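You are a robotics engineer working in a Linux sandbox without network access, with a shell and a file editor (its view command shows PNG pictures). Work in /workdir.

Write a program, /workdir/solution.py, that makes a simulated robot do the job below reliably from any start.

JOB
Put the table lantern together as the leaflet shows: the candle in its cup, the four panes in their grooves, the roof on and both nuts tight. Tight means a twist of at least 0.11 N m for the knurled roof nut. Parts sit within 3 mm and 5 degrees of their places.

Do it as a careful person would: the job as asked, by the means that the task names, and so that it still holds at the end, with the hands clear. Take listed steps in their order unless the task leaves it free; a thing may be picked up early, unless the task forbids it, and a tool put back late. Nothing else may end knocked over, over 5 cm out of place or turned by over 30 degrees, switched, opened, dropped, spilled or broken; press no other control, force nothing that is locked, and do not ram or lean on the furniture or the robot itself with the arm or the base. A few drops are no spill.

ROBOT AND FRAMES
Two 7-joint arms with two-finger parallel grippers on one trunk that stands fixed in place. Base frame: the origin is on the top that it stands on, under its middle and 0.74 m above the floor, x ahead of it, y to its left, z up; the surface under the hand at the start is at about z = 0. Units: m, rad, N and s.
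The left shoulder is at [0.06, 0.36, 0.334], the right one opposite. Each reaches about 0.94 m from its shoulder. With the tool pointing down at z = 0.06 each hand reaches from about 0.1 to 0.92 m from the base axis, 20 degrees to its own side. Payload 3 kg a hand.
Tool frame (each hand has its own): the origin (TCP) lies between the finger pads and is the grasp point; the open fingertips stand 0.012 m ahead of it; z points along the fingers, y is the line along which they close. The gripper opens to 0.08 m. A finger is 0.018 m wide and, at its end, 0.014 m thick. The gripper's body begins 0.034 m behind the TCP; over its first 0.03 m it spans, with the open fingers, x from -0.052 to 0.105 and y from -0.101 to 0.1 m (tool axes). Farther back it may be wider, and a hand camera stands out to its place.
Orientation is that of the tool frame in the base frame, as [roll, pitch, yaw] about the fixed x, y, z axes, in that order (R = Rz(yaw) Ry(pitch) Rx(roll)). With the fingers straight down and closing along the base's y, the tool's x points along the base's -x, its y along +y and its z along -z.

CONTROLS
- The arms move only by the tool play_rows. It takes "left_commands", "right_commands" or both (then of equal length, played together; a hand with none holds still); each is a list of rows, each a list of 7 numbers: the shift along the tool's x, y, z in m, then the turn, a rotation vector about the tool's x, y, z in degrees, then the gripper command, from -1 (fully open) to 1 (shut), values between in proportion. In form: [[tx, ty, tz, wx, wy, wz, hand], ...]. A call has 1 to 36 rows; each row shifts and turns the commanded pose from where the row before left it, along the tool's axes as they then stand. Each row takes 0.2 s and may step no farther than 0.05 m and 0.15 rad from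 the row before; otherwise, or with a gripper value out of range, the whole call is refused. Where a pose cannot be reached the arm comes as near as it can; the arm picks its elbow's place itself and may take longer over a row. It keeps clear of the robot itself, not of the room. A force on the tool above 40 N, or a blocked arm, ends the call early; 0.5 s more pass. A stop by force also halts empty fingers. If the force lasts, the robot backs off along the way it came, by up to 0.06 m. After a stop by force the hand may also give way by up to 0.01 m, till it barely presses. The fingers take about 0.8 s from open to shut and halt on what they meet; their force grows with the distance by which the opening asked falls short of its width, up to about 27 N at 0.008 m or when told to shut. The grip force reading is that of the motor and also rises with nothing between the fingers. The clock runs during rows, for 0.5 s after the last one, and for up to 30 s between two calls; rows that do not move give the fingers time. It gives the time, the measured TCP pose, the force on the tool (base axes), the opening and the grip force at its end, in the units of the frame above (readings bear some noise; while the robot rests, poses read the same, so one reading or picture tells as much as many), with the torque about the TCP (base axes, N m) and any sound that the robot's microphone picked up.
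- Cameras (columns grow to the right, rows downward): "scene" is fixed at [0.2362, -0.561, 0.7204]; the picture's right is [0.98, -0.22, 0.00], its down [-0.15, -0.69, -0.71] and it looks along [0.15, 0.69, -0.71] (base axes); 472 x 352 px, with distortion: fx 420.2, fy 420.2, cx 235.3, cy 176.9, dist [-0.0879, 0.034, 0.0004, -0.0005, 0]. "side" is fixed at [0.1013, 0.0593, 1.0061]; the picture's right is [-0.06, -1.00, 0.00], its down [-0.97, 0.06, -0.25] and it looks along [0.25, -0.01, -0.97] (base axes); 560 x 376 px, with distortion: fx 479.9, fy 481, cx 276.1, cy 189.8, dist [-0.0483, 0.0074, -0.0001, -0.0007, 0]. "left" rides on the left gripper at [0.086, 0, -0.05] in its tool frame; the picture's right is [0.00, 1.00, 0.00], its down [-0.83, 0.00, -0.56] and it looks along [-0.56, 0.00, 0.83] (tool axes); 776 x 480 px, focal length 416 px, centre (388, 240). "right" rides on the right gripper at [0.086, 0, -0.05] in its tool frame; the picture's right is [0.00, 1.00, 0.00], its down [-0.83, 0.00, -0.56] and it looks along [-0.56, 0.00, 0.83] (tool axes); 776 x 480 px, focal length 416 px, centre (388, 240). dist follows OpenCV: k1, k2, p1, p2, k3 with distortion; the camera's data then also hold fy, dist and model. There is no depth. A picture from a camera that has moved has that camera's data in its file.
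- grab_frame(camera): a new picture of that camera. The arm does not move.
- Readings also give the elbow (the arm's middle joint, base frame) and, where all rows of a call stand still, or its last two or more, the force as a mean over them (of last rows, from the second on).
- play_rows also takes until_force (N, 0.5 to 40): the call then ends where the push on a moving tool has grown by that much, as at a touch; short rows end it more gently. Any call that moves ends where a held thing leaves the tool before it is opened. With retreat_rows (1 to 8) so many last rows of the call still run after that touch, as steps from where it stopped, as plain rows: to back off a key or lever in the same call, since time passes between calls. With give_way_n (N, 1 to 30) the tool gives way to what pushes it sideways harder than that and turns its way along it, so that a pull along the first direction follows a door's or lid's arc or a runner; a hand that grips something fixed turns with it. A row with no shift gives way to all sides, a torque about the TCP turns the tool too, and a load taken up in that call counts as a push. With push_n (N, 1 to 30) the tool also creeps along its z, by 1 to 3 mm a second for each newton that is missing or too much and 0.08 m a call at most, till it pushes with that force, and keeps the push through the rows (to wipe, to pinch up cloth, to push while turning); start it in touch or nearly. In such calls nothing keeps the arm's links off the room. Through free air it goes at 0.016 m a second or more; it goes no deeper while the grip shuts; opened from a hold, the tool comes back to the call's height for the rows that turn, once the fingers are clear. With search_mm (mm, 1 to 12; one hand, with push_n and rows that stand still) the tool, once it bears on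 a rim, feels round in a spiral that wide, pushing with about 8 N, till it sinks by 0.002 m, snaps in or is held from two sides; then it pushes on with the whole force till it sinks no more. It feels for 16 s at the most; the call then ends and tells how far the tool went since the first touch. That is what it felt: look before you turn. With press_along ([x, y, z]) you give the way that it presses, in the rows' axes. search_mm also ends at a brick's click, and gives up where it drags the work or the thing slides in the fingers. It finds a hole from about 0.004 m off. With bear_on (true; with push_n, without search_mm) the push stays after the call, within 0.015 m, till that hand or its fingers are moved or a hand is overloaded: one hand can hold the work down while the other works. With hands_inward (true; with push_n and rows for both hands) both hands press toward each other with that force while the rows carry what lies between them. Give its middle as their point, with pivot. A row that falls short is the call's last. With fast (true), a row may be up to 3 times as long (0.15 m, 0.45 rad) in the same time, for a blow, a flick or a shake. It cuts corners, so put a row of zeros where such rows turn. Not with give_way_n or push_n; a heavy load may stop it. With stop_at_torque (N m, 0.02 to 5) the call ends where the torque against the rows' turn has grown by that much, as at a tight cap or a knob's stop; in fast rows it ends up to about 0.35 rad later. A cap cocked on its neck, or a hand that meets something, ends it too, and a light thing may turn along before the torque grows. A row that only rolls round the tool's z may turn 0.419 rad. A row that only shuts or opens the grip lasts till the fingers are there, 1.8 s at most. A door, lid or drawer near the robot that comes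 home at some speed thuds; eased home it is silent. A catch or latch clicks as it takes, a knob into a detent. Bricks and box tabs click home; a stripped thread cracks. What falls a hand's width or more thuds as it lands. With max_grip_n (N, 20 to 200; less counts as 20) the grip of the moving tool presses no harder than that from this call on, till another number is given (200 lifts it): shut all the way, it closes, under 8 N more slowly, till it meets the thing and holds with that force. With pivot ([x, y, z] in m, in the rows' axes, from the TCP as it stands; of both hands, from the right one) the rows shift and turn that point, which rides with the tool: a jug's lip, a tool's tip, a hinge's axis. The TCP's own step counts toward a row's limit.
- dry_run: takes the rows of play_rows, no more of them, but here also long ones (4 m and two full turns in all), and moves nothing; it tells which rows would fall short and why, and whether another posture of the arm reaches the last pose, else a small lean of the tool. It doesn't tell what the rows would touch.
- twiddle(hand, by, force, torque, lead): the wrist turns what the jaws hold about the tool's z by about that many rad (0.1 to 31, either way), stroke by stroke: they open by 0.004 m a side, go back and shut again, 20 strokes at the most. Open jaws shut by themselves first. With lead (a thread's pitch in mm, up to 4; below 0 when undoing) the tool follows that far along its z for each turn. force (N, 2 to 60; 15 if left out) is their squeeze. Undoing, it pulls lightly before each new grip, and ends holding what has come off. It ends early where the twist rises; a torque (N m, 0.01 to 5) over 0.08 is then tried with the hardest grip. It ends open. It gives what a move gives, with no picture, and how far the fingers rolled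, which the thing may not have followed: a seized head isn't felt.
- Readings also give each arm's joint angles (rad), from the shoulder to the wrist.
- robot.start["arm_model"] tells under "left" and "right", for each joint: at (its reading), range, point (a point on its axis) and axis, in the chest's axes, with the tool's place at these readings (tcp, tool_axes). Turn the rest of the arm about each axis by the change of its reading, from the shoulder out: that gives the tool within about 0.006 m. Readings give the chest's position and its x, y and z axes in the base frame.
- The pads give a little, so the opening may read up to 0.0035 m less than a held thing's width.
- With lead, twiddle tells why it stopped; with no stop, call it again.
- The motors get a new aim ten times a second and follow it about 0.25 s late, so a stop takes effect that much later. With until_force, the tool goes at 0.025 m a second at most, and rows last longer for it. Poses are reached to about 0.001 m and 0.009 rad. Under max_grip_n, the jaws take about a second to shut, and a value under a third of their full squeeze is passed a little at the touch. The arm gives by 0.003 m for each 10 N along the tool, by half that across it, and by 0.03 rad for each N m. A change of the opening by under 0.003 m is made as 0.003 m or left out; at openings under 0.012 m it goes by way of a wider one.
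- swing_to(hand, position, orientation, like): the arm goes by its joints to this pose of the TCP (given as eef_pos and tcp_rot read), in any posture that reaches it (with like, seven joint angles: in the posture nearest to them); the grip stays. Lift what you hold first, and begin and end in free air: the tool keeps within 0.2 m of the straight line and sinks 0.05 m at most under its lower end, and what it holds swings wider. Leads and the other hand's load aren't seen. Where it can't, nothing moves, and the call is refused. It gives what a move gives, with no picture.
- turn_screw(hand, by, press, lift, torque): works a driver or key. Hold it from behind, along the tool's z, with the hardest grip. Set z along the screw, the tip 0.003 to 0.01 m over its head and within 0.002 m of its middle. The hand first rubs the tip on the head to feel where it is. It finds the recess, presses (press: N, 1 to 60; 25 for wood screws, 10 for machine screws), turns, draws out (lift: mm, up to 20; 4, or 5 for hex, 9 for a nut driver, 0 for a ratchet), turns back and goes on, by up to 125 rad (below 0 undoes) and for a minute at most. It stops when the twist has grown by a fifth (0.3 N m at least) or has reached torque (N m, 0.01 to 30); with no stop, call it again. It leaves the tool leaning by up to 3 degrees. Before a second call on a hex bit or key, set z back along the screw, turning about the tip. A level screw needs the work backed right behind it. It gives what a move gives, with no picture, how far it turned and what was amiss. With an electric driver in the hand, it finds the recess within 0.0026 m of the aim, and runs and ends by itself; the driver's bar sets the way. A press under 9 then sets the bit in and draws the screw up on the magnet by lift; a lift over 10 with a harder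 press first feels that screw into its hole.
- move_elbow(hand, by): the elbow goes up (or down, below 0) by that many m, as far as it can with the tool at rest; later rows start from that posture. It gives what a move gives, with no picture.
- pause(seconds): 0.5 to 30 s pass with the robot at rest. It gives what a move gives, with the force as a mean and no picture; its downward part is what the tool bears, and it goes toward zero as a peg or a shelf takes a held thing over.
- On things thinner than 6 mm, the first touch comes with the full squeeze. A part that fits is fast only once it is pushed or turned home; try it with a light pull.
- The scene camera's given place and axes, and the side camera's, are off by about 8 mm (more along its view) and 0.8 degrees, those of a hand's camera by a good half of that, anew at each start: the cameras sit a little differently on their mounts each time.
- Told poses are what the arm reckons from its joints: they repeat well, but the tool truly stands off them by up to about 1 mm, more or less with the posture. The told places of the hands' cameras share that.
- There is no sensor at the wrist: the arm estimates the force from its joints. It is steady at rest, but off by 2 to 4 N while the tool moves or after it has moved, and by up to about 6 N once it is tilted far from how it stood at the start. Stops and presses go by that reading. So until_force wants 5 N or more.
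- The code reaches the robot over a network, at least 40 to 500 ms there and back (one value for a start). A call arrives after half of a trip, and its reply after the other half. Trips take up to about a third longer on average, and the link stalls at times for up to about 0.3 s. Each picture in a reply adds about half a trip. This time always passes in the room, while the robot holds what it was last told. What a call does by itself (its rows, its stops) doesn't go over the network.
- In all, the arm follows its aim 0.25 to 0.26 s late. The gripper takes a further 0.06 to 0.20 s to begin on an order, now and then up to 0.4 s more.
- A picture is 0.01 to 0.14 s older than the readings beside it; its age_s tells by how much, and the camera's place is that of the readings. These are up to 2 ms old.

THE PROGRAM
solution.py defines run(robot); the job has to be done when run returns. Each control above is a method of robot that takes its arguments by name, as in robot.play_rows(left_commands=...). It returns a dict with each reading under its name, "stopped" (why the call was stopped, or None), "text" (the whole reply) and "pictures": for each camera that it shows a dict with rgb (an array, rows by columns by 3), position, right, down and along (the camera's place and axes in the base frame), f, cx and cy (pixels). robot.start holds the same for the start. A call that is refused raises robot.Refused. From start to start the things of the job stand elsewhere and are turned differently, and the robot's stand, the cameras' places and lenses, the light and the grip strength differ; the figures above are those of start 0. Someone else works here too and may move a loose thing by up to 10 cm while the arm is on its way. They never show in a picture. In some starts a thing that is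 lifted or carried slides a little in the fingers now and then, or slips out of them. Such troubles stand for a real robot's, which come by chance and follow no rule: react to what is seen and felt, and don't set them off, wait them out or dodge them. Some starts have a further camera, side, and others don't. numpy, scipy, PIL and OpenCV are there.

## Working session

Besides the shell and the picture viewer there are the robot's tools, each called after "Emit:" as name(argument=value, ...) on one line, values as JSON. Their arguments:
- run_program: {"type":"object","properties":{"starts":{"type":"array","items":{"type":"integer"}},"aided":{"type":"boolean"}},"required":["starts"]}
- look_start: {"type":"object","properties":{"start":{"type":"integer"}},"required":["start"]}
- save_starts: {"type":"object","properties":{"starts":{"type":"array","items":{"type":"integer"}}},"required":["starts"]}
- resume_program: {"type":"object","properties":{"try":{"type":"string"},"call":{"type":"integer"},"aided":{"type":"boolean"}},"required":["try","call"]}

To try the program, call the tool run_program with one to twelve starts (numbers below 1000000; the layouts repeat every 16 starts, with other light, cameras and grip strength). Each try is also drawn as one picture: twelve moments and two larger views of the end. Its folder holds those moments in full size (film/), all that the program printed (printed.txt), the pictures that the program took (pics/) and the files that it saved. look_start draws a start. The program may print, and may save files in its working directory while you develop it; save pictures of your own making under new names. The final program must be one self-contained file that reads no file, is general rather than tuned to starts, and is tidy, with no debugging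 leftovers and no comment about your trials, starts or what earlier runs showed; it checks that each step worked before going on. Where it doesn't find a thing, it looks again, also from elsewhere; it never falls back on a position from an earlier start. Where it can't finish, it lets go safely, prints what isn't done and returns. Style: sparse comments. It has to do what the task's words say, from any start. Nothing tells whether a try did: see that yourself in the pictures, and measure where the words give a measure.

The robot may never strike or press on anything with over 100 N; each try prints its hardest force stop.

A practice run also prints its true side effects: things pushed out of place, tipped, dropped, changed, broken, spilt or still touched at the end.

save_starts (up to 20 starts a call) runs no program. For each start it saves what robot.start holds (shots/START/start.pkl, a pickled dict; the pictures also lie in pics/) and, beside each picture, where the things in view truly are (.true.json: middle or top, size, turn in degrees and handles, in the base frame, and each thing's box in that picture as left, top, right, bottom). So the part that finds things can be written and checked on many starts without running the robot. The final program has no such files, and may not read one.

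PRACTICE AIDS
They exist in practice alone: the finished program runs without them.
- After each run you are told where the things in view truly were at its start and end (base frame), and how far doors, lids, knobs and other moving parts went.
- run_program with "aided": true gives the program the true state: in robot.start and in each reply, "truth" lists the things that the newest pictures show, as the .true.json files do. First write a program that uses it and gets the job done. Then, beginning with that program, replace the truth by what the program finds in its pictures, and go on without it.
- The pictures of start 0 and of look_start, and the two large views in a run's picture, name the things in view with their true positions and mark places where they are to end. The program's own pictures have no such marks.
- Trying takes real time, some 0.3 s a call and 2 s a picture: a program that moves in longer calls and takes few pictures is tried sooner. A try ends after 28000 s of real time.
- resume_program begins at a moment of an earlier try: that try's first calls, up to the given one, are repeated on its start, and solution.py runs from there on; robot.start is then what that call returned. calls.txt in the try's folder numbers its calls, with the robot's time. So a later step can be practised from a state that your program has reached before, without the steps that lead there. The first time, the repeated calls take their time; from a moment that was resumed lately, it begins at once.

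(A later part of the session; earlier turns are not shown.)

```bash
cd /workdir && ls dev runs && wc -l dev/p*.py && cat runs/022_start8/printed.txt | head -60
```

```text
dev:
base.py
d2.py
d3.py
d4.py
debug.py
dims.py
l1.py
l2.py
l3.py
l4.py
l5.py
l6.py
l7.py
l8.py
l9.py
lib.py
old
p0_head.py
p1_shapes.py
p2_vision.py
p4_arm.py
p5_plan.py
p6_job.py
p7_work.py
state.py
t1.py
t2.py
t3.py
t4.py
t5.py
t6.py
t7.py
t8.py
v1.py
v2.py
v3.py
v4.py
v5.py

runs:
002_start0
003_start0
004_start0
004_start11
005_start6
006_start6
007_start1
007_start11
008_start0
009_start0
010_start0
011_start0
012_start0
013_start0
014_start0
015_start0
016_start0
017_start0
018_start0
019_start0
020_start0
021_start0
022_start8
   66 dev/p0_head.py
  123 dev/p1_shapes.py
  316 dev/p2_vision.py
  180 dev/p4_arm.py
   87 dev/p5_plan.py
  157 dev/p6_job.py
  296 dev/p7_work.py
 1225 total
0.3 [ 0.62 -0.81  0.02  2.81  0.02  1.14  0.63] ['ok', 'ok', 'ok']
0.28 [ 0.62 -0.9   0.02  2.85  0.02  1.18  0.63] ['ok', 'ok', 'ok']
0.26 [ 0.65 -0.98 -0.01  2.9  -0.01  1.23  0.65] ['ok', 'ok', 'ok']
0.24 [ 0.5  -1.09  0.13  2.94  0.12  1.29  0.53] ['right hand would fall short: row 1 (row 1: joint 2, 4 at its', 'right hand would fall short: row 1, 2 (row 1: joint 2, 4 at ', 'right hand would fall short: row 1, 2 (row 1: joint 2, 4 at ']
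right hand would fall short: row 1 (row 1: joint 2, 4 at its end (1 is at the shoulder); short by 0.087 m and 0.0 rad; another posture of the arm reaches the last pose)
[ 0.36 -0.36 -0.35  0.81 -0.02  1.29  0.01]
20 206 -307 left hand would fall short: row 2 (row 2: the arm would meet the other arm; short by 0.208 m and 0.0 rad; no clear posture reaches the last pose from here; it does with the tool turned by [0.07, 0.244
20 205 -316 left hand would fall short: row 1, 2 (row 1: the arm would meet the other arm; short by 0.006 m and 0.0 rad; no clear posture reaches the last pose from here; it does with the tool turned by [0.07, 0.
20 213 -284 ok
20 212 -293 left hand would fall short: row 2 (row 2: the arm would meet the robot's body; short by 0.006 m and 0.0 rad; no clear posture reaches the last pose from here; it does with the tool turned by [0.07, 0.
20 220 -307 left hand would fall short: row 2 (row 2: the arm would meet the robot's body; short by 0.006 m and 0.0 rad; no clear posture reaches the last pose from here; it does with the tool turned by [0.07, 0.
20 235 -307 left hand would fall short: row 2 (row 2: the arm would meet the robot's body; short by 0.004 m and 0.0 rad; no clear posture reaches the last pose from here; it does with the tool turned by [0.07, 0.
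[ 0.85 -0.33 -0.89  0.79  0.05  1.31 -0.01]
50 206 -307 left hand would fall short: row 2 (row 2: the arm would meet the robot's body; short by 0.006 m and 0.0 rad; no clear posture reaches the last pose from here; it does with the tool turned by [0.07, 0.
50 205 -316 left hand would fall short: row 2 (row 2: the arm would meet the robot's body; short by 0.006 m and 0.0 rad; no clear posture reaches the last pose from here; it does with the tool turned by [0.07, 0.
50 213 -284 ok
50 212 -293 left hand would fall short: row 2 (row 2: the arm would meet the robot's body; short by 0.006 m and 0.0 rad; no clear posture reaches the last pose from here; it does with the tool turned by [0.07, 0.
50 220 -307 left hand would fall short: row 2 (row 2: the arm would meet the robot's body; short by 0.006 m and 0.0 rad; no clear posture reaches the last pose from here; it does with the tool turned by [0.07, 0.
50 235 -307 left hand would fall short: row 2 (row 2: the arm would meet the robot's body; short by 0.004 m and 0.0 rad; no clear posture reaches the last pose from here; it does with the tool turned by [0.07, 0.
0 -75 left hand would fall short: row 3 (row 3: the arm would meet the robot's body; short by 0.033 m and 0.0 rad; no clear posture reaches the last pose from here; it does with the tool turned by [-0.14, -
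0 -90 left hand would fall short: row 3 (row 3: the arm would meet the robot's body; short by 0.033 m and 0.0 rad; no clear posture reaches the last pose from here; it does with the tool turned by [-0.192, 
0 -105 left hand would fall short: row 3 (row 3: the arm would meet the robot's body; short by 0.033 m and 0.0 rad; no clear posture reaches the last pose from here; it does with the tool turned by [-0.227, 
-9 -75 left hand would fall short: row 2, 3 (row 2: joint 2, 4 at its end (1 is at the shoulder); short by 0.068 m and 0.0 rad; no clear posture reaches the last pose from here; it does with the tool turned 
-9 -90 left hand would fall short: row 2, 3 (row 2: joint 2, 4 at its end (1 is at the shoulder); short by 0.087 m and 0.0 rad; another posture of the arm reaches the last pose)
-9 -105 left hand would fall short: row 2, 3 (row 2: joint 2, 4 at its end (1 is at the shoulder); short by 0.092 m and 0.0 rad; no clear posture reaches the last pose from here; it does with the tool turned 
-18 -75 left hand would fall short: row 1, 2, 3 (row 1: joint 1, 2, 4 at its end (1 is at the shoulder); short by 0.024 m and 0.07 rad; another posture of the arm reaches the last pose)
-18 -90 left hand would fall short: row 1, 2, 3 (row 1: the arm would meet the robot's body; short by 0.051 m and 0.14 rad; no clear posture reaches the last pose from here; it does with the tool turned by [0
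-18 -105 left hand would fall short: row 1, 2, 3 (row 1: joint 2, 4 at its end (1 is at the shoulder); short by 0.035 m and 0.157 rad; another posture of the arm reaches the last pose)
```

```bash
cd /workdir && cat dev/p0*.py dev/p1*.py
```

```text
"""Assemble the table lantern: cup, candle, four panes, roof, two nuts."""
import itertools
from dataclasses import dataclass
from functools import cached_property

import cv2
import numpy as np
from scipy import ndimage
from scipy.spatial.transform import Rotation

MM = 1e-3
DEG = np.pi / 180
HANDS = ("left", "right")


# ---------------------------------------------------------------- geometry

def pose(p=(0, 0, 0), R=None):
    T = np.eye(4)
    T[:3, 3] = p
    if R is not None:
        T[:3, :3] = R
    return T


def rot(v):
    return Rotation.from_rotvec(v).as_matrix()


def rotvec(R):
    return Rotation.from_matrix(R[:3, :3]).as_rotvec()


def flat(x, y, yaw=0.0, z=0.0):
    return pose((x, y, z), rot((0, 0, yaw)))


def twist(d):
    return pose(d[:3], rot(d[3:]))


def inv(T):
    return pose(-T[:3, :3].T @ T[:3, 3], T[:3, :3].T)


def apply(T, P):
    return np.asarray(P) @ T[:3, :3].T + T[:3, 3]


def heading(T):
    return np.arctan2(T[1, 0], T[0, 0])


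def wrap(a, period=2 * np.pi):
    return (a + period / 2) % period - period / 2


def norm(v):
    return np.linalg.norm(v, axis=-1)


def gap(A, B):
    """Distance and angle between two poses."""
    return norm(A[:3, 3] - B[:3, 3]), norm(rotvec(inv(A) @ B))


# ------------------------------------------------------------------ shapes

UNKNOWN, BLACK, BRASS, AMBER, WAX, WOOD = range(1, 7)
# Per material: the mix of balanced red, green and blue that is high on it, the level that
# this mix exceeds there, and the least step at its border.
TELLS = np.array([[0, 0, 0], [0, 0, 0], [-0.5, -0.5, 0], [0.6, 0.4, -1], [1, -0.3, -0.7],
                  [-0.6, -0.4, 1.3], [1, -0.7, -0.3]])
LEVEL = np.array([0, 0, -0.55, 0.15, 0.15, 0.2, 0.08])
CONTRAST = np.array([0, 0, 0.1, 0.08, 0.06, 0.05, 0.04])


def box(stuff, x, y, z):
    lo, hi = np.sort([x, y, z], axis=1).T
    return stuff, False, (lo + hi) / 2, (hi - lo) / 2


def cylinder(stuff, radius, z, x=0.0, y=0.0):
    return stuff, True, (x, y, (z[0] + z[1]) / 2), (radius, radius, (z[1] - z[0]) / 2)


def span(half):
    return -half, half


class Shape:
    """Boxes and upright cylinders in a thing's own frame."""

    def __init__(self, *solids):
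        self.stuff, self.round, self.centre, self.half = (np.array(a) for a in zip(*solids))

    def cast(self, eye, d):
        """Ray parameter at which each ray enters each solid."""
        o = (eye - self.centre) / self.half
        d = d[:, None] / self.half
        d[np.abs(d) < 1e-9] = 1e-9
        mid, reach = -o / d, 1 / np.abs(d)
        a = d[..., 0] ** 2 + d[..., 1] ** 2
        b = (o[:, 0] * d[..., 0] + o[:, 1] * d[..., 1]) / a
        disc = b * b - (o[:, 0] ** 2 + o[:, 1] ** 2 - 1) / a
        mid[:, self.round, :2] = -b[:, self.round, None]
        reach[:, self.round, :2] = (np.sign(disc) * np.sqrt(np.abs(disc)))[:, self.round, None]
        enter, leave = (mid - reach).max(2), (mid + reach).min(2)
        return np.where((enter < leave) & (enter > 0), enter, np.inf)

    def edges(self, eye, step):
        """Points on all edges and contours: their solid, place within it and direction."""
        parts = []
        for i, (centre, half) in enumerate(zip(self.centre, self.half)):
            if self.round[i]:
                a = np.linspace(0, 2 * np.pi, max(16, int(9 * half[0] / step)), endpoint=False)
                c, s = np.cos(a), np.sin(a)
                parts += [(i, np.column_stack([c, s, z + 0 * a]), np.column_stack([-s, c, 0 * a]))
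                          for z in (-1, 1)]
                e = eye[:2] - centre[:2]
                a = np.arctan2(e[1], e[0]) + np.arccos(min(1, half[0] / norm(e))) * np.array([1, -1])
                lines = [(2, (np.cos(t), np.sin(t))) for t in a]
            else:
                lines = itertools.product(range(3), itertools.product((-1, 1), repeat=2))
            for axis, corner in lines:
                n = int(np.ceil(2 * half[axis] / step))
                unit = np.insert(np.tile(np.array(corner, float), (n, 1)), axis,
                                 (np.arange(n) * 2 + 1) / n - 1, axis=1)
                parts.append((i, unit, np.tile(np.eye(3)[axis], (n, 1))))
        return (np.concatenate([np.full(len(u), i) for i, u, _ in parts]),
                np.vstack([p[1] for p in parts]), np.vstack([p[2] for p in parts]))

    @cached_property
    def points(self):
        """Points on the walls of all solids."""
        walls = []
        for is_round, centre, half in zip(self.round, self.centre, self.half):
            a = np.linspace(0, 2 * np.pi, 8 * int(1 + 120 * half[:2].max()), endpoint=False)
            ring = np.column_stack([np.cos(a), np.sin(a), 0 * a])
            ring /= 1 if is_round else np.abs(ring).max(1)[:, None]
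            walls += [centre + half * (ring + (0, 0, z)) for z in np.linspace(-1, 1, 2 + int(90 * half[2]))]
        return np.vstack(walls)


def finger_shape(opening):
    y = opening / 2
    return Shape(*(solid for s in (-1, 1) for solid in (
        box(BLACK, span(0.0105), (s * (y + 0.0004), s * (y + 0.017)), (-0.012, 0.0135)),
        box(UNKNOWN, span(0.0135), (s * (y + 0.004), s * (y + 0.03)), (-0.04, -0.003)))))


FLOOR, POST_TOP, STUD_TOP, STUD, GROOVE = 0.018, 0.1387, 0.152, 0.0542, 0.052
CUP_HEIGHT, CUP_FLOOR, CANDLE_HEIGHT, NUT_HEIGHT = 0.026, 0.0043, 0.078, 0.014
PANE_WIDTH, PANE_HEIGHT, SLOT_FLOOR = 0.097, 0.119, 0.005
SLOTS = (-0.06, -0.02, 0.02, 0.06)
ROOF_PLATE, ROOF_HEIGHT = 0.003, 0.057


def frame_solids():
    yield box(BLACK, span(0.064), span(0.064), (0, FLOOR))
    core, near, inner, outer = (49.9, 59.1), (45.3, 49.9), (45.3, 49.2), (54.6, 59.1)
    for sx, sy in itertools.product((-MM, MM), repeat=2):
        for x, y in ((core, core), (near, outer), (outer, near), (inner, inner)):
            yield box(BLACK, np.multiply(x, sx), np.multiply(y, sy), (FLOOR, POST_TOP))
    for s in (-STUD, STUD):
        yield cylinder(BRASS, 0.00295, (POST_TOP, STUD_TOP - 0.0008), s, s)


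FRAME = Shape(*frame_solids())
CUP = Shape(cylinder(BRASS, 0.0219, (0.0007, CUP_HEIGHT + 0.0004)))
CANDLE = Shape(cylinder(WAX, 0.018, (0.002, CANDLE_HEIGHT)))
PANE = Shape(box(AMBER, span(PANE_WIDTH / 2), span(0.0015), (0, PANE_HEIGHT)))
ROOF = Shape(box(BLACK, span(0.0661), span(0.0661), (0, ROOF_PLATE)),
             cylinder(UNKNOWN, 0.038, (0, 0.018)), cylinder(UNKNOWN, 0.028, (0, 0.028)),
             cylinder(UNKNOWN, 0.017, (0, ROOF_HEIGHT)))
NUT = Shape(cylinder(BRASS, 0.0098, (0.0006, NUT_HEIGHT)))
RACK = Shape(box(WOOD, span(0.062), span(0.078), (0, 0.025)),
             *(box(UNKNOWN, span(0.05), (y - 0.005, y + 0.005), (0, 0.125)) for y in SLOTS))
LEAFLET = Shape(*(box(UNKNOWN, span(0.21), (0.64 * z - 0.097, 0.097), (z, z + 0.0265))
                  for z in np.arange(10) * 0.0265))
MAST = Shape(cylinder(UNKNOWN, 0.053, (0, 0.05)), box(UNKNOWN, (-0.12, 0.05), span(0.024), (0, 0.105)),
             box(UNKNOWN, (-0.12, -0.02), span(0.024), (0, 0.6)))
ARM_FEET = Shape(*(solid for y in (-0.36, 0.36) for solid in (
    box(UNKNOWN, (-0.1, 0.08), (y - 0.1, y + 0.1), (0, 0.08)), cylinder(UNKNOWN, 0.075, (0, 0.1), 0.06, y),
    cylinder(UNKNOWN, 0.06, (0, 0.5), 0.06, y))))
SHOULDER = Shape(box(UNKNOWN, span(0.058), span(0.125), (0, 0.4)))
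ROBOT = [(MAST, np.eye(4)), (ARM_FEET, np.eye(4))]
```

```bash
cd /workdir && cat dev/p2*.py
```

```text
# ------------------------------------------------------------------ vision

class Shot:
    """A hand camera's picture, with the tool pose and the opening it was taken at."""

    def __init__(self, hand, picture, tool, opening, mounts, table=None):
        self.hand, self.tool, self.opening, self.mounts = hand, tool, opening, mounts
        self.f, self.centre = picture["f"], np.array([picture["cx"], picture["cy"]]) - 0.5
        rgb = np.asarray(picture["rgb"], np.float32)
        self.size = np.array(rgb.shape[1::-1])
        self.table = table_colour(rgb) if table is None else table
        self.rgb = cv2.GaussianBlur(rgb / self.table, (0, 0), 0.6)

    @property
    def camera(self):
        return self.tool @ self.mounts[self.hand]

    def project(self, P):
        C = apply(inv(self.camera), P)
        return self.f * C[..., :2] / np.maximum(C[..., 2:], 1e-3) + self.centre

    def rays(self, uv):
        d = np.concatenate([(uv - self.centre) / self.f, np.ones_like(uv[..., :1])], -1)
        return d @ self.camera[:3, :3].T

    def on_plane(self, uv, z):
        d, eye = self.rays(np.asarray(uv, float)), self.camera[:3, 3]
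        return eye + d * ((z - eye[2]) / d[..., 2:])

    def inside(self, uv, margin=0):
        return np.all((uv >= margin) & (uv <= self.size - 1 - margin), axis=-1)

    def sample(self, uv, image=None):
        grid = uv.reshape(-1, uv.shape[-2], 2).astype(np.float32)
        image = self.rgb if image is None else image
        out = cv2.remap(image, grid, None, cv2.INTER_LINEAR, borderMode=cv2.BORDER_REPLICATE)
        return out.reshape(uv.shape[:-1] + image.shape[2:])

    def hits(self, uv, bodies):
        """Depth and material of what each pixel shows, among the bodies and the fingers."""
        d = self.rays(uv)
        depth, stuff = np.full(len(d), np.inf), np.zeros(len(d), int)
        for shape, T in [*bodies, (finger_shape(self.opening), self.tool)]:
            t = shape.cast(apply(inv(T), self.camera[:3, 3]), d @ T[:3, :3])
            k, t = t.argmin(1), t.min(1)
            nearer = t < depth
            depth[nearer], stuff[nearer] = t[nearer], shape.stuff[k[nearer]]
        return depth, stuff


def table_colour(rgb):
    """Median colour of the light wood, by which pictures are balanced."""
    px = rgb[::6, ::6].reshape(-1, 3) + 1
    r, g, b = px.T
    wood = (g > 45) & (g / r > 0.72) & (g / r < 1.03) & (b / g > 0.55) & (b / g < 0.93)
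    return np.median(px[wood] if wood.sum() > 50 else px, axis=0)


def outline(shot, shape, T, others, step):
    """Points of the shape that the shot should show on a border between two materials."""
    eye = apply(inv(T), shot.camera[:3, 3])
    index, unit, along = shape.edges(eye, step * norm(eye - shape.centre.mean(0)) / shot.f)
    P = shape.centre[index] + shape.half[index] * unit
    W = apply(T, P)
    uv = shot.project(W)
    depth = apply(inv(shot.camera), W)[:, 2]
    tangent = shot.project(W + 1e-4 * along @ T[:3, :3].T) - uv
    keep = (shot.inside(uv, 5) & (depth > 0.02) & (norm(tangent) * depth > 0.1e-4 * shot.f)
            & (shape.stuff[index] != UNKNOWN))
    index, unit, P, uv, depth, tangent = (a[keep] for a in (index, unit, P, uv, depth, tangent))
    normal = tangent[:, ::-1] * (1, -1) / norm(tangent)[:, None]
    own = shape.stuff[index]
    bodies = [(shape, T), *others]
    (d0, s0), (d1, s1) = (shot.hits(uv + k * normal, bodies) for k in (-0.7, 0.7))
    flip = s1 == own
    normal[flip] *= -1
    d_in, s_in = np.where(flip, d1, d0), np.where(flip, s1, s0)
    d_out, s_out = np.where(flip, d0, d1), np.where(flip, s0, s1)
    s_far = shot.hits(uv + 3.5 * normal, bodies)[1]
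    keep = ((s_in == own) & (s_out != own) & (s_far == s_out) & (s_out != UNKNOWN)
            & (d_in > depth - 0.006) & (d_out > depth - 0.003))
    return dict(index=index[keep], unit=unit[keep], P=P[keep], uv=uv[keep],
                normal=normal[keep], own=own[keep], behind=s_out[keep])


def find_edges(shot, pts, reach):
    """Offset of the picture's edge from each outline point along its normal; NaN for none."""
    if not len(pts["uv"]):
        return np.zeros(0)
    s = np.arange(-reach - 2.5, reach + 2.6, 0.5)
    n = pts["normal"][:, None]
    line = pts["uv"][:, None] + s[:, None] * n
    side = n[..., ::-1] * (1, -1)
    rgb = sum(shot.sample(line + k * side) for k in (-1.2, 0, 1.2)) / 3
    value = np.einsum("nsc,nc->ns", rgb, TELLS[pts["own"]])
    drop = value[:, :-4] - value[:, 4:]
    s = s[2:-2]
    peak = (drop[:, 1:-1] >= drop[:, :-2]) & (drop[:, 1:-1] > drop[:, 2:])
    within = value[:, :-6] > LEVEL[pts["own"], None]
    score = np.where(peak & within, np.minimum(drop[:, 1:-1], 0.45), 0)
    k = (score * np.exp(-0.5 * (s[1:-1] / reach) ** 2)).argmax(1)
    i = np.arange(len(k))
    a, b, c = drop[i, k], drop[i, k + 1], drop[i, k + 2]
    offset = s[k + 1] + 0.25 * (a - c) / np.minimum(a - 2 * b + c, -1e-6)
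    return np.where(score[i, k] > CONTRAST[pts["own"]], offset, np.nan)


def slopes(shot, W, normal):
    """How an outline point's offset changes with a twist of the camera, in its own axes."""
    C = apply(inv(shot.camera), W)
    g = np.column_stack([normal, -(normal * C[:, :2]).sum(1) / C[:, 2]]) * shot.f / C[:, 2:]
    return np.hstack([g, np.cross(C, g)])


def adjoint(T):
    R, p = T[:3, :3], T[:3, 3]
    return np.block([[R, np.cross(p, R.T).T], [np.zeros((3, 3)), R]])


STANDING = (0.05, 0.05, 1e-5, 1e-5, 1e-5, 0.3)


def fit(shots, shape, T, freedom=STANDING, others=(), reach=8, mount=False):
    """Move the shape, within its freedom, onto the pictures' edges; with mount, the camera too.

    Returns the pose and the share of its outline that lies on an edge.
    """
    prior = np.r_[freedom, [0.005] * 3 + [0.012] * 3 if mount else [1e-7] * 6] ** -2
    moved, good, count = np.zeros(12), 0, 0
    for r in [reach, *np.geomspace(reach, 2, 5), 2]:
        H, g, good, count = np.diag(prior), -prior * moved, 0, 0
        for shot in shots:
            pts = outline(shot, shape, T, others, 5)
            offset = find_edges(shot, pts, r)
            seen = ~np.isnan(offset)
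            G = slopes(shot, apply(T, pts["P"][seen]), pts["normal"][seen])
            J = np.hstack([G @ adjoint(inv(shot.camera) @ T), -G])
            e = offset[seen]
            w = 1 / (1 + (e / (0.4 * r)) ** 2) ** 2 / (0.5 * r) ** 2
            H, g = H + J.T @ (J * w[:, None]), g + J.T @ (w * e)
            good, count = good + (np.abs(e) < 1.3).sum(), count + len(offset)
        step = np.linalg.solve(H, g)
        moved += step
        T = T @ twist(step[:6])
        if mount:
            shots[0].mounts[shots[0].hand] = shots[0].mounts[shots[0].hand] @ twist(step[6:])
    return T, good / max(count, 15)


def ramp(x, a, b):
    return np.clip((x - a) / (b - a), 0, 1)


def likeness(shot, stuff):
    """Per pixel, from 0 to 1: how much it looks like the material."""
    r, g, b = shot.rgb.transpose(2, 0, 1) + 0.02
    if stuff == BLACK:
        return ramp(r + g, 1.0, 0.7) * ramp(b / r, 0.55, 0.8)
    if stuff == WAX:
        return ramp(b / (r + g), 0.53, 0.58) * ramp(g, 0.6, 0.85)
    if stuff == BRASS:
        return ramp(b / r, 0.72, 0.56) * ramp(g / r, 0.55, 0.72) * ramp(r, 0.3, 0.5)
    return ramp(g / r, 0.88, 0.76) * ramp(r, 0.3, 0.5) * ramp(b / r, 0.85, 0.7)


def unhidden(shot, others):
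    """Quarter-size mask of the pixels that show neither the fingers nor the other bodies."""
    w, h = shot.size // 4
    pixels = np.stack(np.meshgrid(np.arange(w), np.arange(h)), -1).reshape(-1, 2) * 4 + 1.5
    hidden = np.isfinite(shot.hits(pixels, others)[0]).reshape(h, w)
    return (~ndimage.binary_dilation(hidden)).astype(np.float32)


def seen_as(shots, masks, stuff, P):
    """Likeness at points (rows by columns by 3), averaged over the shots that show them."""
    total, count = np.zeros(P.shape[:2], np.float32), np.zeros(P.shape[:2], np.float32)
    for shot, mask in zip(shots, masks):
        uv = shot.project(P)
        shown = shot.inside(uv) * shot.sample((uv - 1.5) / 4, mask)
        total += shown * shot.sample(uv, likeness(shot, stuff))
        count += shown
    return total / np.maximum(count, 0.5)


def disc(stuff, z, inner, outer):
    return [(stuff, z, 1, lambda u, v: np.hypot(u, v) < inner),
            (stuff, z, -1, lambda u, v: np.abs(np.hypot(u, v) - outer) < 0.004)]


def slab(stuff, z, a, b):
    return [(stuff, z, 1, lambda u, v: np.abs(np.maximum(abs(u) - a, abs(v) - b) + 0.012) < 0.009),
            (stuff, z, -1, lambda u, v: np.abs(np.maximum(abs(u) - a, abs(v) - b) - 0.012) < 0.006)]


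def posts(u, v):
    return (np.abs(abs(u) - 0.052) < 0.006) & (np.abs(abs(v) - 0.052) < 0.006)


def strip(z, weight, shift=0.0):
    return WAX, z, weight, lambda u, v: (abs(u) < 0.205) & (np.abs(v + 0.095 - 0.64 * z - shift) < 0.007)


@dataclass
class Kind:
    """A sort of thing: its shape, its look in level slices, the turn after which it repeats,
    and the height, width and jaw opening at which it is taken."""
    name: str
    shape: Shape
    slices: list
    period: float = 0.0
    height: float = 0.0
    width: float = 0.0
    opening: float = 0.0


KINDS = {k.name: k for k in (
    Kind("frame", FRAME, slab(BLACK, 0.015, 0.064, 0.064) + [(BLACK, 0.125, 0.5, posts)], np.pi / 2),
    Kind("roof", ROOF, slab(BLACK, 0.003, 0.066, 0.066), np.pi / 2, 0.047, 0.034, 0.056),
    Kind("rack", RACK, slab(WOOD, 0.022, 0.062, 0.078), np.pi),
    Kind("cup", CUP, disc(BRASS, 0.015, 0.02, 0.034), 0, 0.024, 0.044, 0.062),
    Kind("candle", CANDLE, disc(WAX, CANDLE_HEIGHT, 0.016, 0.026), 0, 0.06, 0.036, 0.056),
    Kind("pane", PANE, [], np.pi, PANE_HEIGHT - 0.012, 0.003, 0.024),
    Kind("nut", NUT, disc(BRASS, 0.009, 0.009, 0.02), 0, 0.0155, 0.0196, 0.036),
    Kind("leaflet", LEAFLET, [strip(0.008, 0.6), strip(0.008, -0.8, -0.018), strip(0.07, 0.2),
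                              strip(0.14, 0.2)], 2 * np.pi))}


def candidates(shots, kind, others, centre=(0.35, 0.0), radius=0.65, level=0.0):
    """Standing poses where the slices fit best, with their scores."""
    cell = 0.006 if kind.name == "leaflet" else 0.003 if kind.period else 0.002
    half = 0.24 if kind.name == "leaflet" else 0.12 if kind.period else 0.04
    ticks = np.arange(-int((radius + half) / cell), int((radius + half) / cell) + 1) * cell
    X, Y = np.meshgrid(centre[0] + ticks, centre[1] + ticks)
    masks = [unhidden(shot, others) for shot in shots]
    maps = {key: seen_as(shots, masks, key[0], np.stack([X, Y, 0 * X + key[1] + level], -1))
            for key in {s[:2] for s in kind.slices}}
    x, y = np.meshgrid(*[np.arange(-int(half / cell), int(half / cell) + 1) * cell] * 2)
    best, turn = np.full(X.shape, -9.0), np.zeros(X.shape)
    for yaw in np.arange(0, kind.period + 1e-9, 3 * DEG):
        u, v = x * np.cos(yaw) + y * np.sin(yaw), y * np.cos(yaw) - x * np.sin(yaw)
        kernels = {key: np.zeros(x.shape, np.float32) for key in maps}
        for stuff, z, weight, region in kind.slices:
            kernels[stuff, z] += weight * region(u, v) / region(u, v).sum()
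        score = sum(cv2.filter2D(maps[key], -1, kernels[key]) for key in maps)
        turn[score > best] = yaw
        best = np.maximum(best, score)
    best[np.hypot(X - centre[0], Y - centre[1]) > radius] = -9
    peaks = np.argwhere((best == ndimage.maximum_filter(best, int(half / 2 / cell) * 2 + 1))
                        & (best > 0.25))
    peaks = sorted(map(tuple, peaks), key=lambda p: -best[p])[:5]
    return [(flat(X[p], Y[p], turn[p]), best[p]) for p in peaks]


def studs_shown(shots, T):
    """How much brass the shots show at the places of the frame's studs."""
    P = apply(T, [[(s, s, STUD_TOP - 0.005) for s in (-STUD, STUD)]])
    return seen_as(shots, [unhidden(shot, ()) for shot in shots], BRASS, P).mean()


def holes_shown(shots, T):
    """How much lighter than the plate around them the shots show the places of the roof's holes."""
    a = np.arange(12) * np.pi / 6
    rings = np.multiply.outer([0.0015, 0.0075], np.column_stack([np.cos(a), np.sin(a), 0 * a]))
    steps = []
    for shot, s in itertools.product(shots, (-STUD, STUD)):
        uv = shot.project(apply(T, rings + (s, s, ROOF_PLATE / 2)))
        if shot.inside(uv).all() and np.isinf(shot.hits(uv[1], ())[0]).all():
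            hole, plate = np.median(shot.sample(uv)[..., 0], axis=1)
            steps.append(hole - plate)
    return np.mean(steps or [0])


def search(shots, kind, others, **area):
    """Poses of the things of this kind that the shots show, the surest first."""
    found = []
    for T, score in candidates(shots, kind, others, **area):
        share = 1
        if kind.name != "leaflet":
            T, share = fit(shots, kind.shape, T, others=others)
        dbg('     cand', kind.name, T[:3, 3] * 1000, round(heading(T) / DEG, 1), round(score, 2), round(share, 2))
        if share > 0.4 and score * share > 0.3:
            found.append((score * share, T))
    return [T for _, T in sorted(found, key=lambda f: -f[0])]


def pane_corner(shot, T, top):
    """Row at which the near edge of a pane that is seen edge-on ends, or None."""
    corner = np.array([-PANE_WIDTH / 2, 0, PANE_HEIGHT * top])
    at, inner = shot.project(apply(T, [corner, corner + (0, 0, 0.01 - 0.02 * top)]))
    out = (at - inner) / norm(at - inner)
    s = np.arange(-60, 45, 0.5)
    line = at + s[:, None] * out
    rgb = shot.sample(np.stack([line + k * out[::-1] * (1, -1) for k in (-1.5, 0, 1.5)])).mean(0)
    step = norm(rgb[6:] - rgb[:-6])
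    peak = (step == ndimage.maximum_filter1d(step, 9)) & (step > 0.15)
    k = (np.minimum(step, 0.35) * peak * np.exp(-0.5 * (s[3:-3] / 30) ** 2)).argmax()
    return line[k + 3, 1] if peak[k] else None


def pane_in_hand(shot, T, slid):
    """Pose of a gripped pane within its plane, from the ends of its near edge."""
    seen = fit([shot], PANE, T, (1e-6, 0.002, 1e-6, 0.02, 1e-6, 0.02), reach=6)[0]
    dbg('     lateral', (inv(T) @ seen)[:3, 3] * 1000, rotvec(inv(T) @ seen) / DEG)
    grip = T @ flat(0, 0, 0, KINDS["pane"].height)
    freedom = (0.0007, 0, 0.004, 0, 0.06, 0) if slid else (0.003, 0, 0, 0, 0, 0)
    H, g = np.diag(np.add(freedom, 1e-7) ** -2), np.zeros(6)
    for top in (0, 1) if slid else (1,):
        row = pane_corner(shot, seen, top)
        if row is not None:
            P = apply(T, [[-PANE_WIDTH / 2, 0, PANE_HEIGHT * top]])
            J = (slopes(shot, P, np.array([[0.0, 1.0]])) @ adjoint(inv(shot.camera) @ grip))[0]
            dbg('     corner', top, round(row - shot.project(P)[0, 1], 1))
            H, g = H + np.outer(J, J), g + J * (row - shot.project(P)[0, 1])
    return grip @ twist(np.linalg.solve(H, g)) @ inv(grip) @ T
```

```bash
cd /workdir && cat dev/p4*.py dev/p5*.py
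```

```text
# -------------------------------------------------------------------- arms

DOWN = np.diag([-1.0, 1.0, -1.0])


def down(x, y, z, yaw):
    """Tool pose with the fingers straight down and the camera looking along the heading yaw."""
    return pose((x, y, z), rot((0, 0, yaw)) @ DOWN)


def raised(T, dz):
    return pose((0, 0, dz)) @ T


class Setback(Exception):
    """A step didn't work."""


class Chain:
    """Kinematics of one arm, for many postures at once."""

    def __init__(self, model, chest):
        self.at, self.limits = np.array(model["at"]), np.array(model["range"])
        self.points = apply(chest, model["point"])
        self.axes = np.array(model["axis"]) @ chest[:3, :3].T
        self.axes /= norm(self.axes)[:, None]
        self.tool = chest @ pose(model["tcp"], Rotation.from_matrix(
            np.array(model["tool_axes"]).T).as_matrix())
        self.shoulder = self.points[0]

    def forward(self, q):
        """Tool poses, and each joint's point and axis."""
        T = np.tile(np.eye(4), (len(q), 1, 1))
        points, axes = [], []
        for p, a, turn in zip(self.points, self.axes, (q - self.at).T):
            points.append(T[:, :3, :3] @ p + T[:, :3, 3])
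            axes.append(T[:, :3, :3] @ a)
            R = rot(turn[:, None] * a)
            T[:, :3, 3] = points[-1] - (T[:, :3, :3] @ R) @ p
            T[:, :3, :3] = T[:, :3, :3] @ R
        return T @ self.tool, np.stack(points, 1), np.stack(axes, 1)

    def solve(self, targets):
        """Elbow-up postures for the tool poses, and how awkward they are (inf: out of reach)."""
        targets = np.array(targets).reshape(-1, 4, 4)
        goal = np.repeat(targets, 2, axis=0)
        d = goal[:, :3, 3] - self.shoulder
        q = np.tile([0, -0.1, 0, 2.2, 0, 0.9, 0], (len(goal), 1))
        q[:, 0] = np.arctan2(d[:, 1], d[:, 0]) * self.axes[0, 2]
        q[:, 4] = np.tile([-0.25, 0.25], len(targets))
        T, _, axes = self.forward(q)
        x, want = T[:, :3, 0], goal[:, :3, 0]
        q[:, 6] = np.arctan2((np.cross(x, want) * axes[:, 6]).sum(1), (x * want).sum(1))
        low, high = self.limits.T
        ease = np.array([0, 0, 1.0, 0, 0.5, 0, 0])
        for i in range(60):
            q[:, 6] = wrap(q[:, 6] - self.limits[6].mean()) + self.limits[6].mean()
            T, points, axes = self.forward(q)
            error = np.hstack([goal[:, :3, 3] - T[:, :3, 3], 0.3 * Rotation.from_matrix(
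                goal[:, :3, :3] @ T[:, :3, :3].transpose(0, 2, 1)).as_rotvec()])
            J = np.concatenate([np.cross(axes, T[:, None, :3, 3] - points), 0.3 * axes], 2)
            beyond = q - np.clip(q, low + 0.16, high - 0.16)
            soft = (ease + 200 * (beyond != 0) * (np.arange(7) < 6)) * (1e-4 if i < 50 else 0)
            pull = np.where(beyond != 0, beyond, q) * soft
            H = J @ J.transpose(0, 2, 1) + (soft + 3e-4)[:, :, None] * np.eye(7)
            step = np.linalg.solve(H, J @ error[..., None] - pull[..., None])[..., 0]
            q += step / np.maximum(1, np.abs(step).max(1) / 0.25)[:, None]
        margin = np.minimum(q - low, high - q).min(1)
        cost = q ** 2 @ ease + 8 * np.maximum(0, 0.4 - margin) ** 2 + np.maximum(0, 1.4 - q[:, 3])
        cost[(norm(error) > 5e-4) | (margin < 0.06)] = np.inf
        best = cost.reshape(-1, 2).argmin(1) + 2 * np.arange(len(targets))
        return q[best], cost[best]


def camera_pose(picture):
    axes = np.column_stack([picture[k] for k in ("right", "down", "along")])
    return pose(picture["position"], Rotation.from_matrix(axes).as_matrix())


class Arms:
    """The robot's controls in terms of poses in the base frame."""

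    def __init__(self, robot):
        self.robot, self.now = robot, robot.start
        chest = pose(self.now["chest position"], np.array(self.now["chest axes"]).T)
        self.chain = {h: Chain(self.now["arm_model"][h], chest) for h in HANDS}
        self.aim = {h: self.tool(h) for h in HANDS}
        self.grip = dict.fromkeys(HANDS, -1.0)
        self.told = {h: inv(self.tool(h)) @ camera_pose(self.now["pictures"][h]) for h in HANDS}
        self.mounts = {h: self.told[h].copy() for h in HANDS}

    def tool(self, hand):
        return pose(self.now[hand + "_eef_pos"],
                    Rotation.from_euler("xyz", self.now[hand + "_tcp_rot"]).as_matrix())

    def joints(self, hand):
        return np.array(self.now[hand + "_joint angles"])

    def opening(self, hand):
        return self.now[hand + "_opening"]

    def force(self, hand):
        return np.array(self.now[hand + "_contact_force"])

    def call(self, control, **arguments):
        try:
            self.now = getattr(self.robot, control)(**arguments)
        except self.robot.Refused as refusal:
            raise Setback(f"{control} was refused: {refusal}") from None
        return self.now["stopped"]

    def rows(self, hand, goals, step, turn):
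        rows, A = [], self.aim[hand]
        for B in goals:
            shift, spin = B[:3, 3] - A[:3, 3], rotvec(inv(A) @ B)
            n = int(max(norm(shift) / step, norm(spin) / turn)) + 1
            for i in range(n):
                local = shift @ A[:3, :3] @ rot(spin * i / n) / n
                rows.append([float(v) for v in (*local, *(spin / n / DEG), self.grip[hand])])
            A = B
        return rows

    def move(self, hand, *goals, step=0.03, turn=0.12, **options):
        """Straight lines through the goals; returns why it was stopped, if it was."""
        rows = self.rows(hand, goals, step, turn)
        for i in range(0, len(rows), 36):
            stopped = self.call("play_rows", **{hand + "_commands": rows[i:i + 36]}, **options)
            if stopped:
                break
        distance, angle = gap(self.tool(hand), goals[-1])
        arrived = not stopped and distance < 0.004 and angle < 0.03
        self.aim[hand] = goals[-1] if arrived else self.tool(hand)
        return stopped or (None if arrived else "fell short")

    def go(self, hand, *goals, **options):
        stopped = self.move(hand, *goals, **options)
        if stopped:
            raise Setback(f"the {hand} arm stopped: {stopped}")

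    def reaches(self, hand, *goals):
        rows = self.rows(hand, goals, 0.25, 1.0)
        return "fall short" not in self.robot.dry_run(**{hand + "_commands": rows})["text"]

    def swing(self, hand, goal, like=None):
        """Go by the joints; long ways in halves."""
        chain = self.chain[hand]
        if like is None:
            (like,), (cost,) = chain.solve(goal)
            if np.isinf(cost):
                raise Setback(f"a place is out of the {hand} arm's reach")
        half = (self.joints(hand) + like) / 2
        between, middle = chain.forward(half[None])[0][0], (self.aim[hand] + goal)[:3, 3] / 2
        if norm(between[:3, 3] - middle) > 0.15:
            self.swing(hand, raised(between, max(0, middle[2] - between[2, 3])), half)
        stopped = self.call(
            "swing_to", hand=hand, position=goal[:3, 3].tolist(), like=like.tolist(),
            orientation=Rotation.from_matrix(goal[:3, :3]).as_euler("xyz").tolist())
        self.aim[hand] = self.tool(hand) if stopped else goal
        if stopped:
            raise Setback(f"the {hand} arm stopped: {stopped}")

    def jaws(self, hand, opening, **options):
        self.grip[hand] = float(np.clip(1 - opening / 0.04, -1, 1))
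        row = [0.0] * 6 + [self.grip[hand]]
        self.call("play_rows", **{hand + "_commands": [row] * 2}, **options)
        return self.opening(hand)

    def look(self, hand):
        picture = self.robot.grab_frame(camera=hand)["pictures"][hand]
        tool = camera_pose(picture) @ inv(self.told[hand])
        return Shot(hand, picture, tool, self.opening(hand), self.mounts)

    def viewpoint(self, hand, target, yaw, pitch, distance):
        """Tool pose whose camera looks at the target, pitched down by that angle."""
        along = np.array([np.cos(yaw) * np.cos(pitch), np.sin(yaw) * np.cos(pitch), -np.sin(pitch)])
        right = np.array([-np.sin(yaw), np.cos(yaw), 0])
        axes = np.column_stack([right, np.cross(along, right), along])
        return pose(target - distance * along, axes) @ inv(self.told[hand])


# ---------------------------------------------------------------- planning

TRAVEL = 0.32
SIDE = {"left": 1, "right": -1}


@dataclass(eq=False)
class Thing:
    """A thing and its pose, which is relative to the frame or the rack where it sits in one."""
    kind: Kind
    local: np.ndarray
    on: "Thing" = None

    @property
    def T(self):
        return self.on.T @ self.local if self.on else self.local

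    @property
    def body(self):
        return self.kind.shape, self.T


def clearance(tool, wrist, opening, points):
    """How near the hand and the wrist come to the points on their way in along the fingers."""
    y = opening / 2
    # Columns in the tool frame: middle, half widths, front end.
    columns = [(0, 0, 0.023, 0.103, -0.034), (0, 0, 0.03, 0.098, -0.07), (0.027, 0, 0.081, 0.017, -0.038),
               (0, 0, 0.046, 0.026, -0.102), (0, -0.026, 0.038, 0.068, -0.102)]
    for s in (-1, 1):
        columns += [(0, s * (y + 0.0075), 0.011, 0.0075, 0.012), (0, s * (y + 0.014), 0.014, 0.014, -0.012)]
    P = apply(inv(tool), points)
    P = P[(norm(P[:, :2]) < 0.22) & (P[:, 2] < 0.05)]
    outside = [np.column_stack([np.abs(P[:, :2] - c[:2]) - c[2:4], P[:, 2] - c[4]]) for c in columns]
    Q = P - apply(inv(tool), wrist)
    outside.append(np.column_stack([norm(Q[:, :2]) - 0.085, Q[:, 2] - 0.06]))
    return min(norm(np.maximum(0, d)).min(initial=0.04) for d in outside)


def tipped(tool, angle):
    return tool @ pose(R=rot((0, angle, 0)))


def back(tool, distance):
    return tool @ pose((0, 0, -distance))


def overhead(tool):
    """The tool drawn back along the fingers to the travel height."""
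    return back(tool, (tool[2, 3] - TRAVEL) / tool[2, 2])


def above(tool):
    return raised(tool, TRAVEL - tool[2, 3])


def grasps(thing):
    """Tool poses that take the thing from above, some leaning about the line the jaws close on."""
    turns, leans = ((0, 180), (0, 18)) if thing.kind.name == "pane" else (range(0, 360, 15), (0, -18, 18, 32))
    return [tipped(thing.T @ down(0, 0, thing.kind.height + abs(lean) * 0.00012, turn * DEG), lean * DEG)
            for lean in leans for turn in turns]


def grip_on(thing, tool):
    """The thing's pose in the frame of the tool that grips it; round things face as the tool does."""
    T = thing.T
    if not thing.kind.period:
        T = flat(*T[:2, 3], np.arctan2(-tool[0, 1], tool[1, 1]), T[2, 3])
    held = inv(tool) @ T
    held[1, 3] = 0
    return held


QUARTERS = np.arange(4) * np.pi / 2
NUT_RISE = 0.0053
# Per kind its seats in the frame, and per seat the ways in which the part may face.
SEATS = {
    "cup": [[flat(0, 0, a, FLOOR) for a in QUARTERS]],
    "candle": [[flat(0, 0, a, FLOOR + CUP_FLOOR) for a in QUARTERS]],
    "pane": [[flat(0, 0, a) @ flat(0, GROOVE, b, FLOOR) for b in QUARTERS[::2]] for a in QUARTERS],
    "roof": [[flat(0, 0, a, POST_TOP) for a in QUARTERS[::2]]],
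    "nut": [[flat(0, 0, a) @ flat(-STUD, -STUD, b * DEG, POST_TOP + ROOF_PLATE + NUT_RISE)
             for b in (15, 45, 75)] for a in QUARTERS[::2]]}
# How far each part travels from its first possible touch to its seat.
ENTRY = {"cup": 0.007, "candle": CUP_HEIGHT - CUP_FLOOR, "pane": POST_TOP - FLOOR,
         "roof": STUD_TOP - POST_TOP, "nut": 0.005}
```

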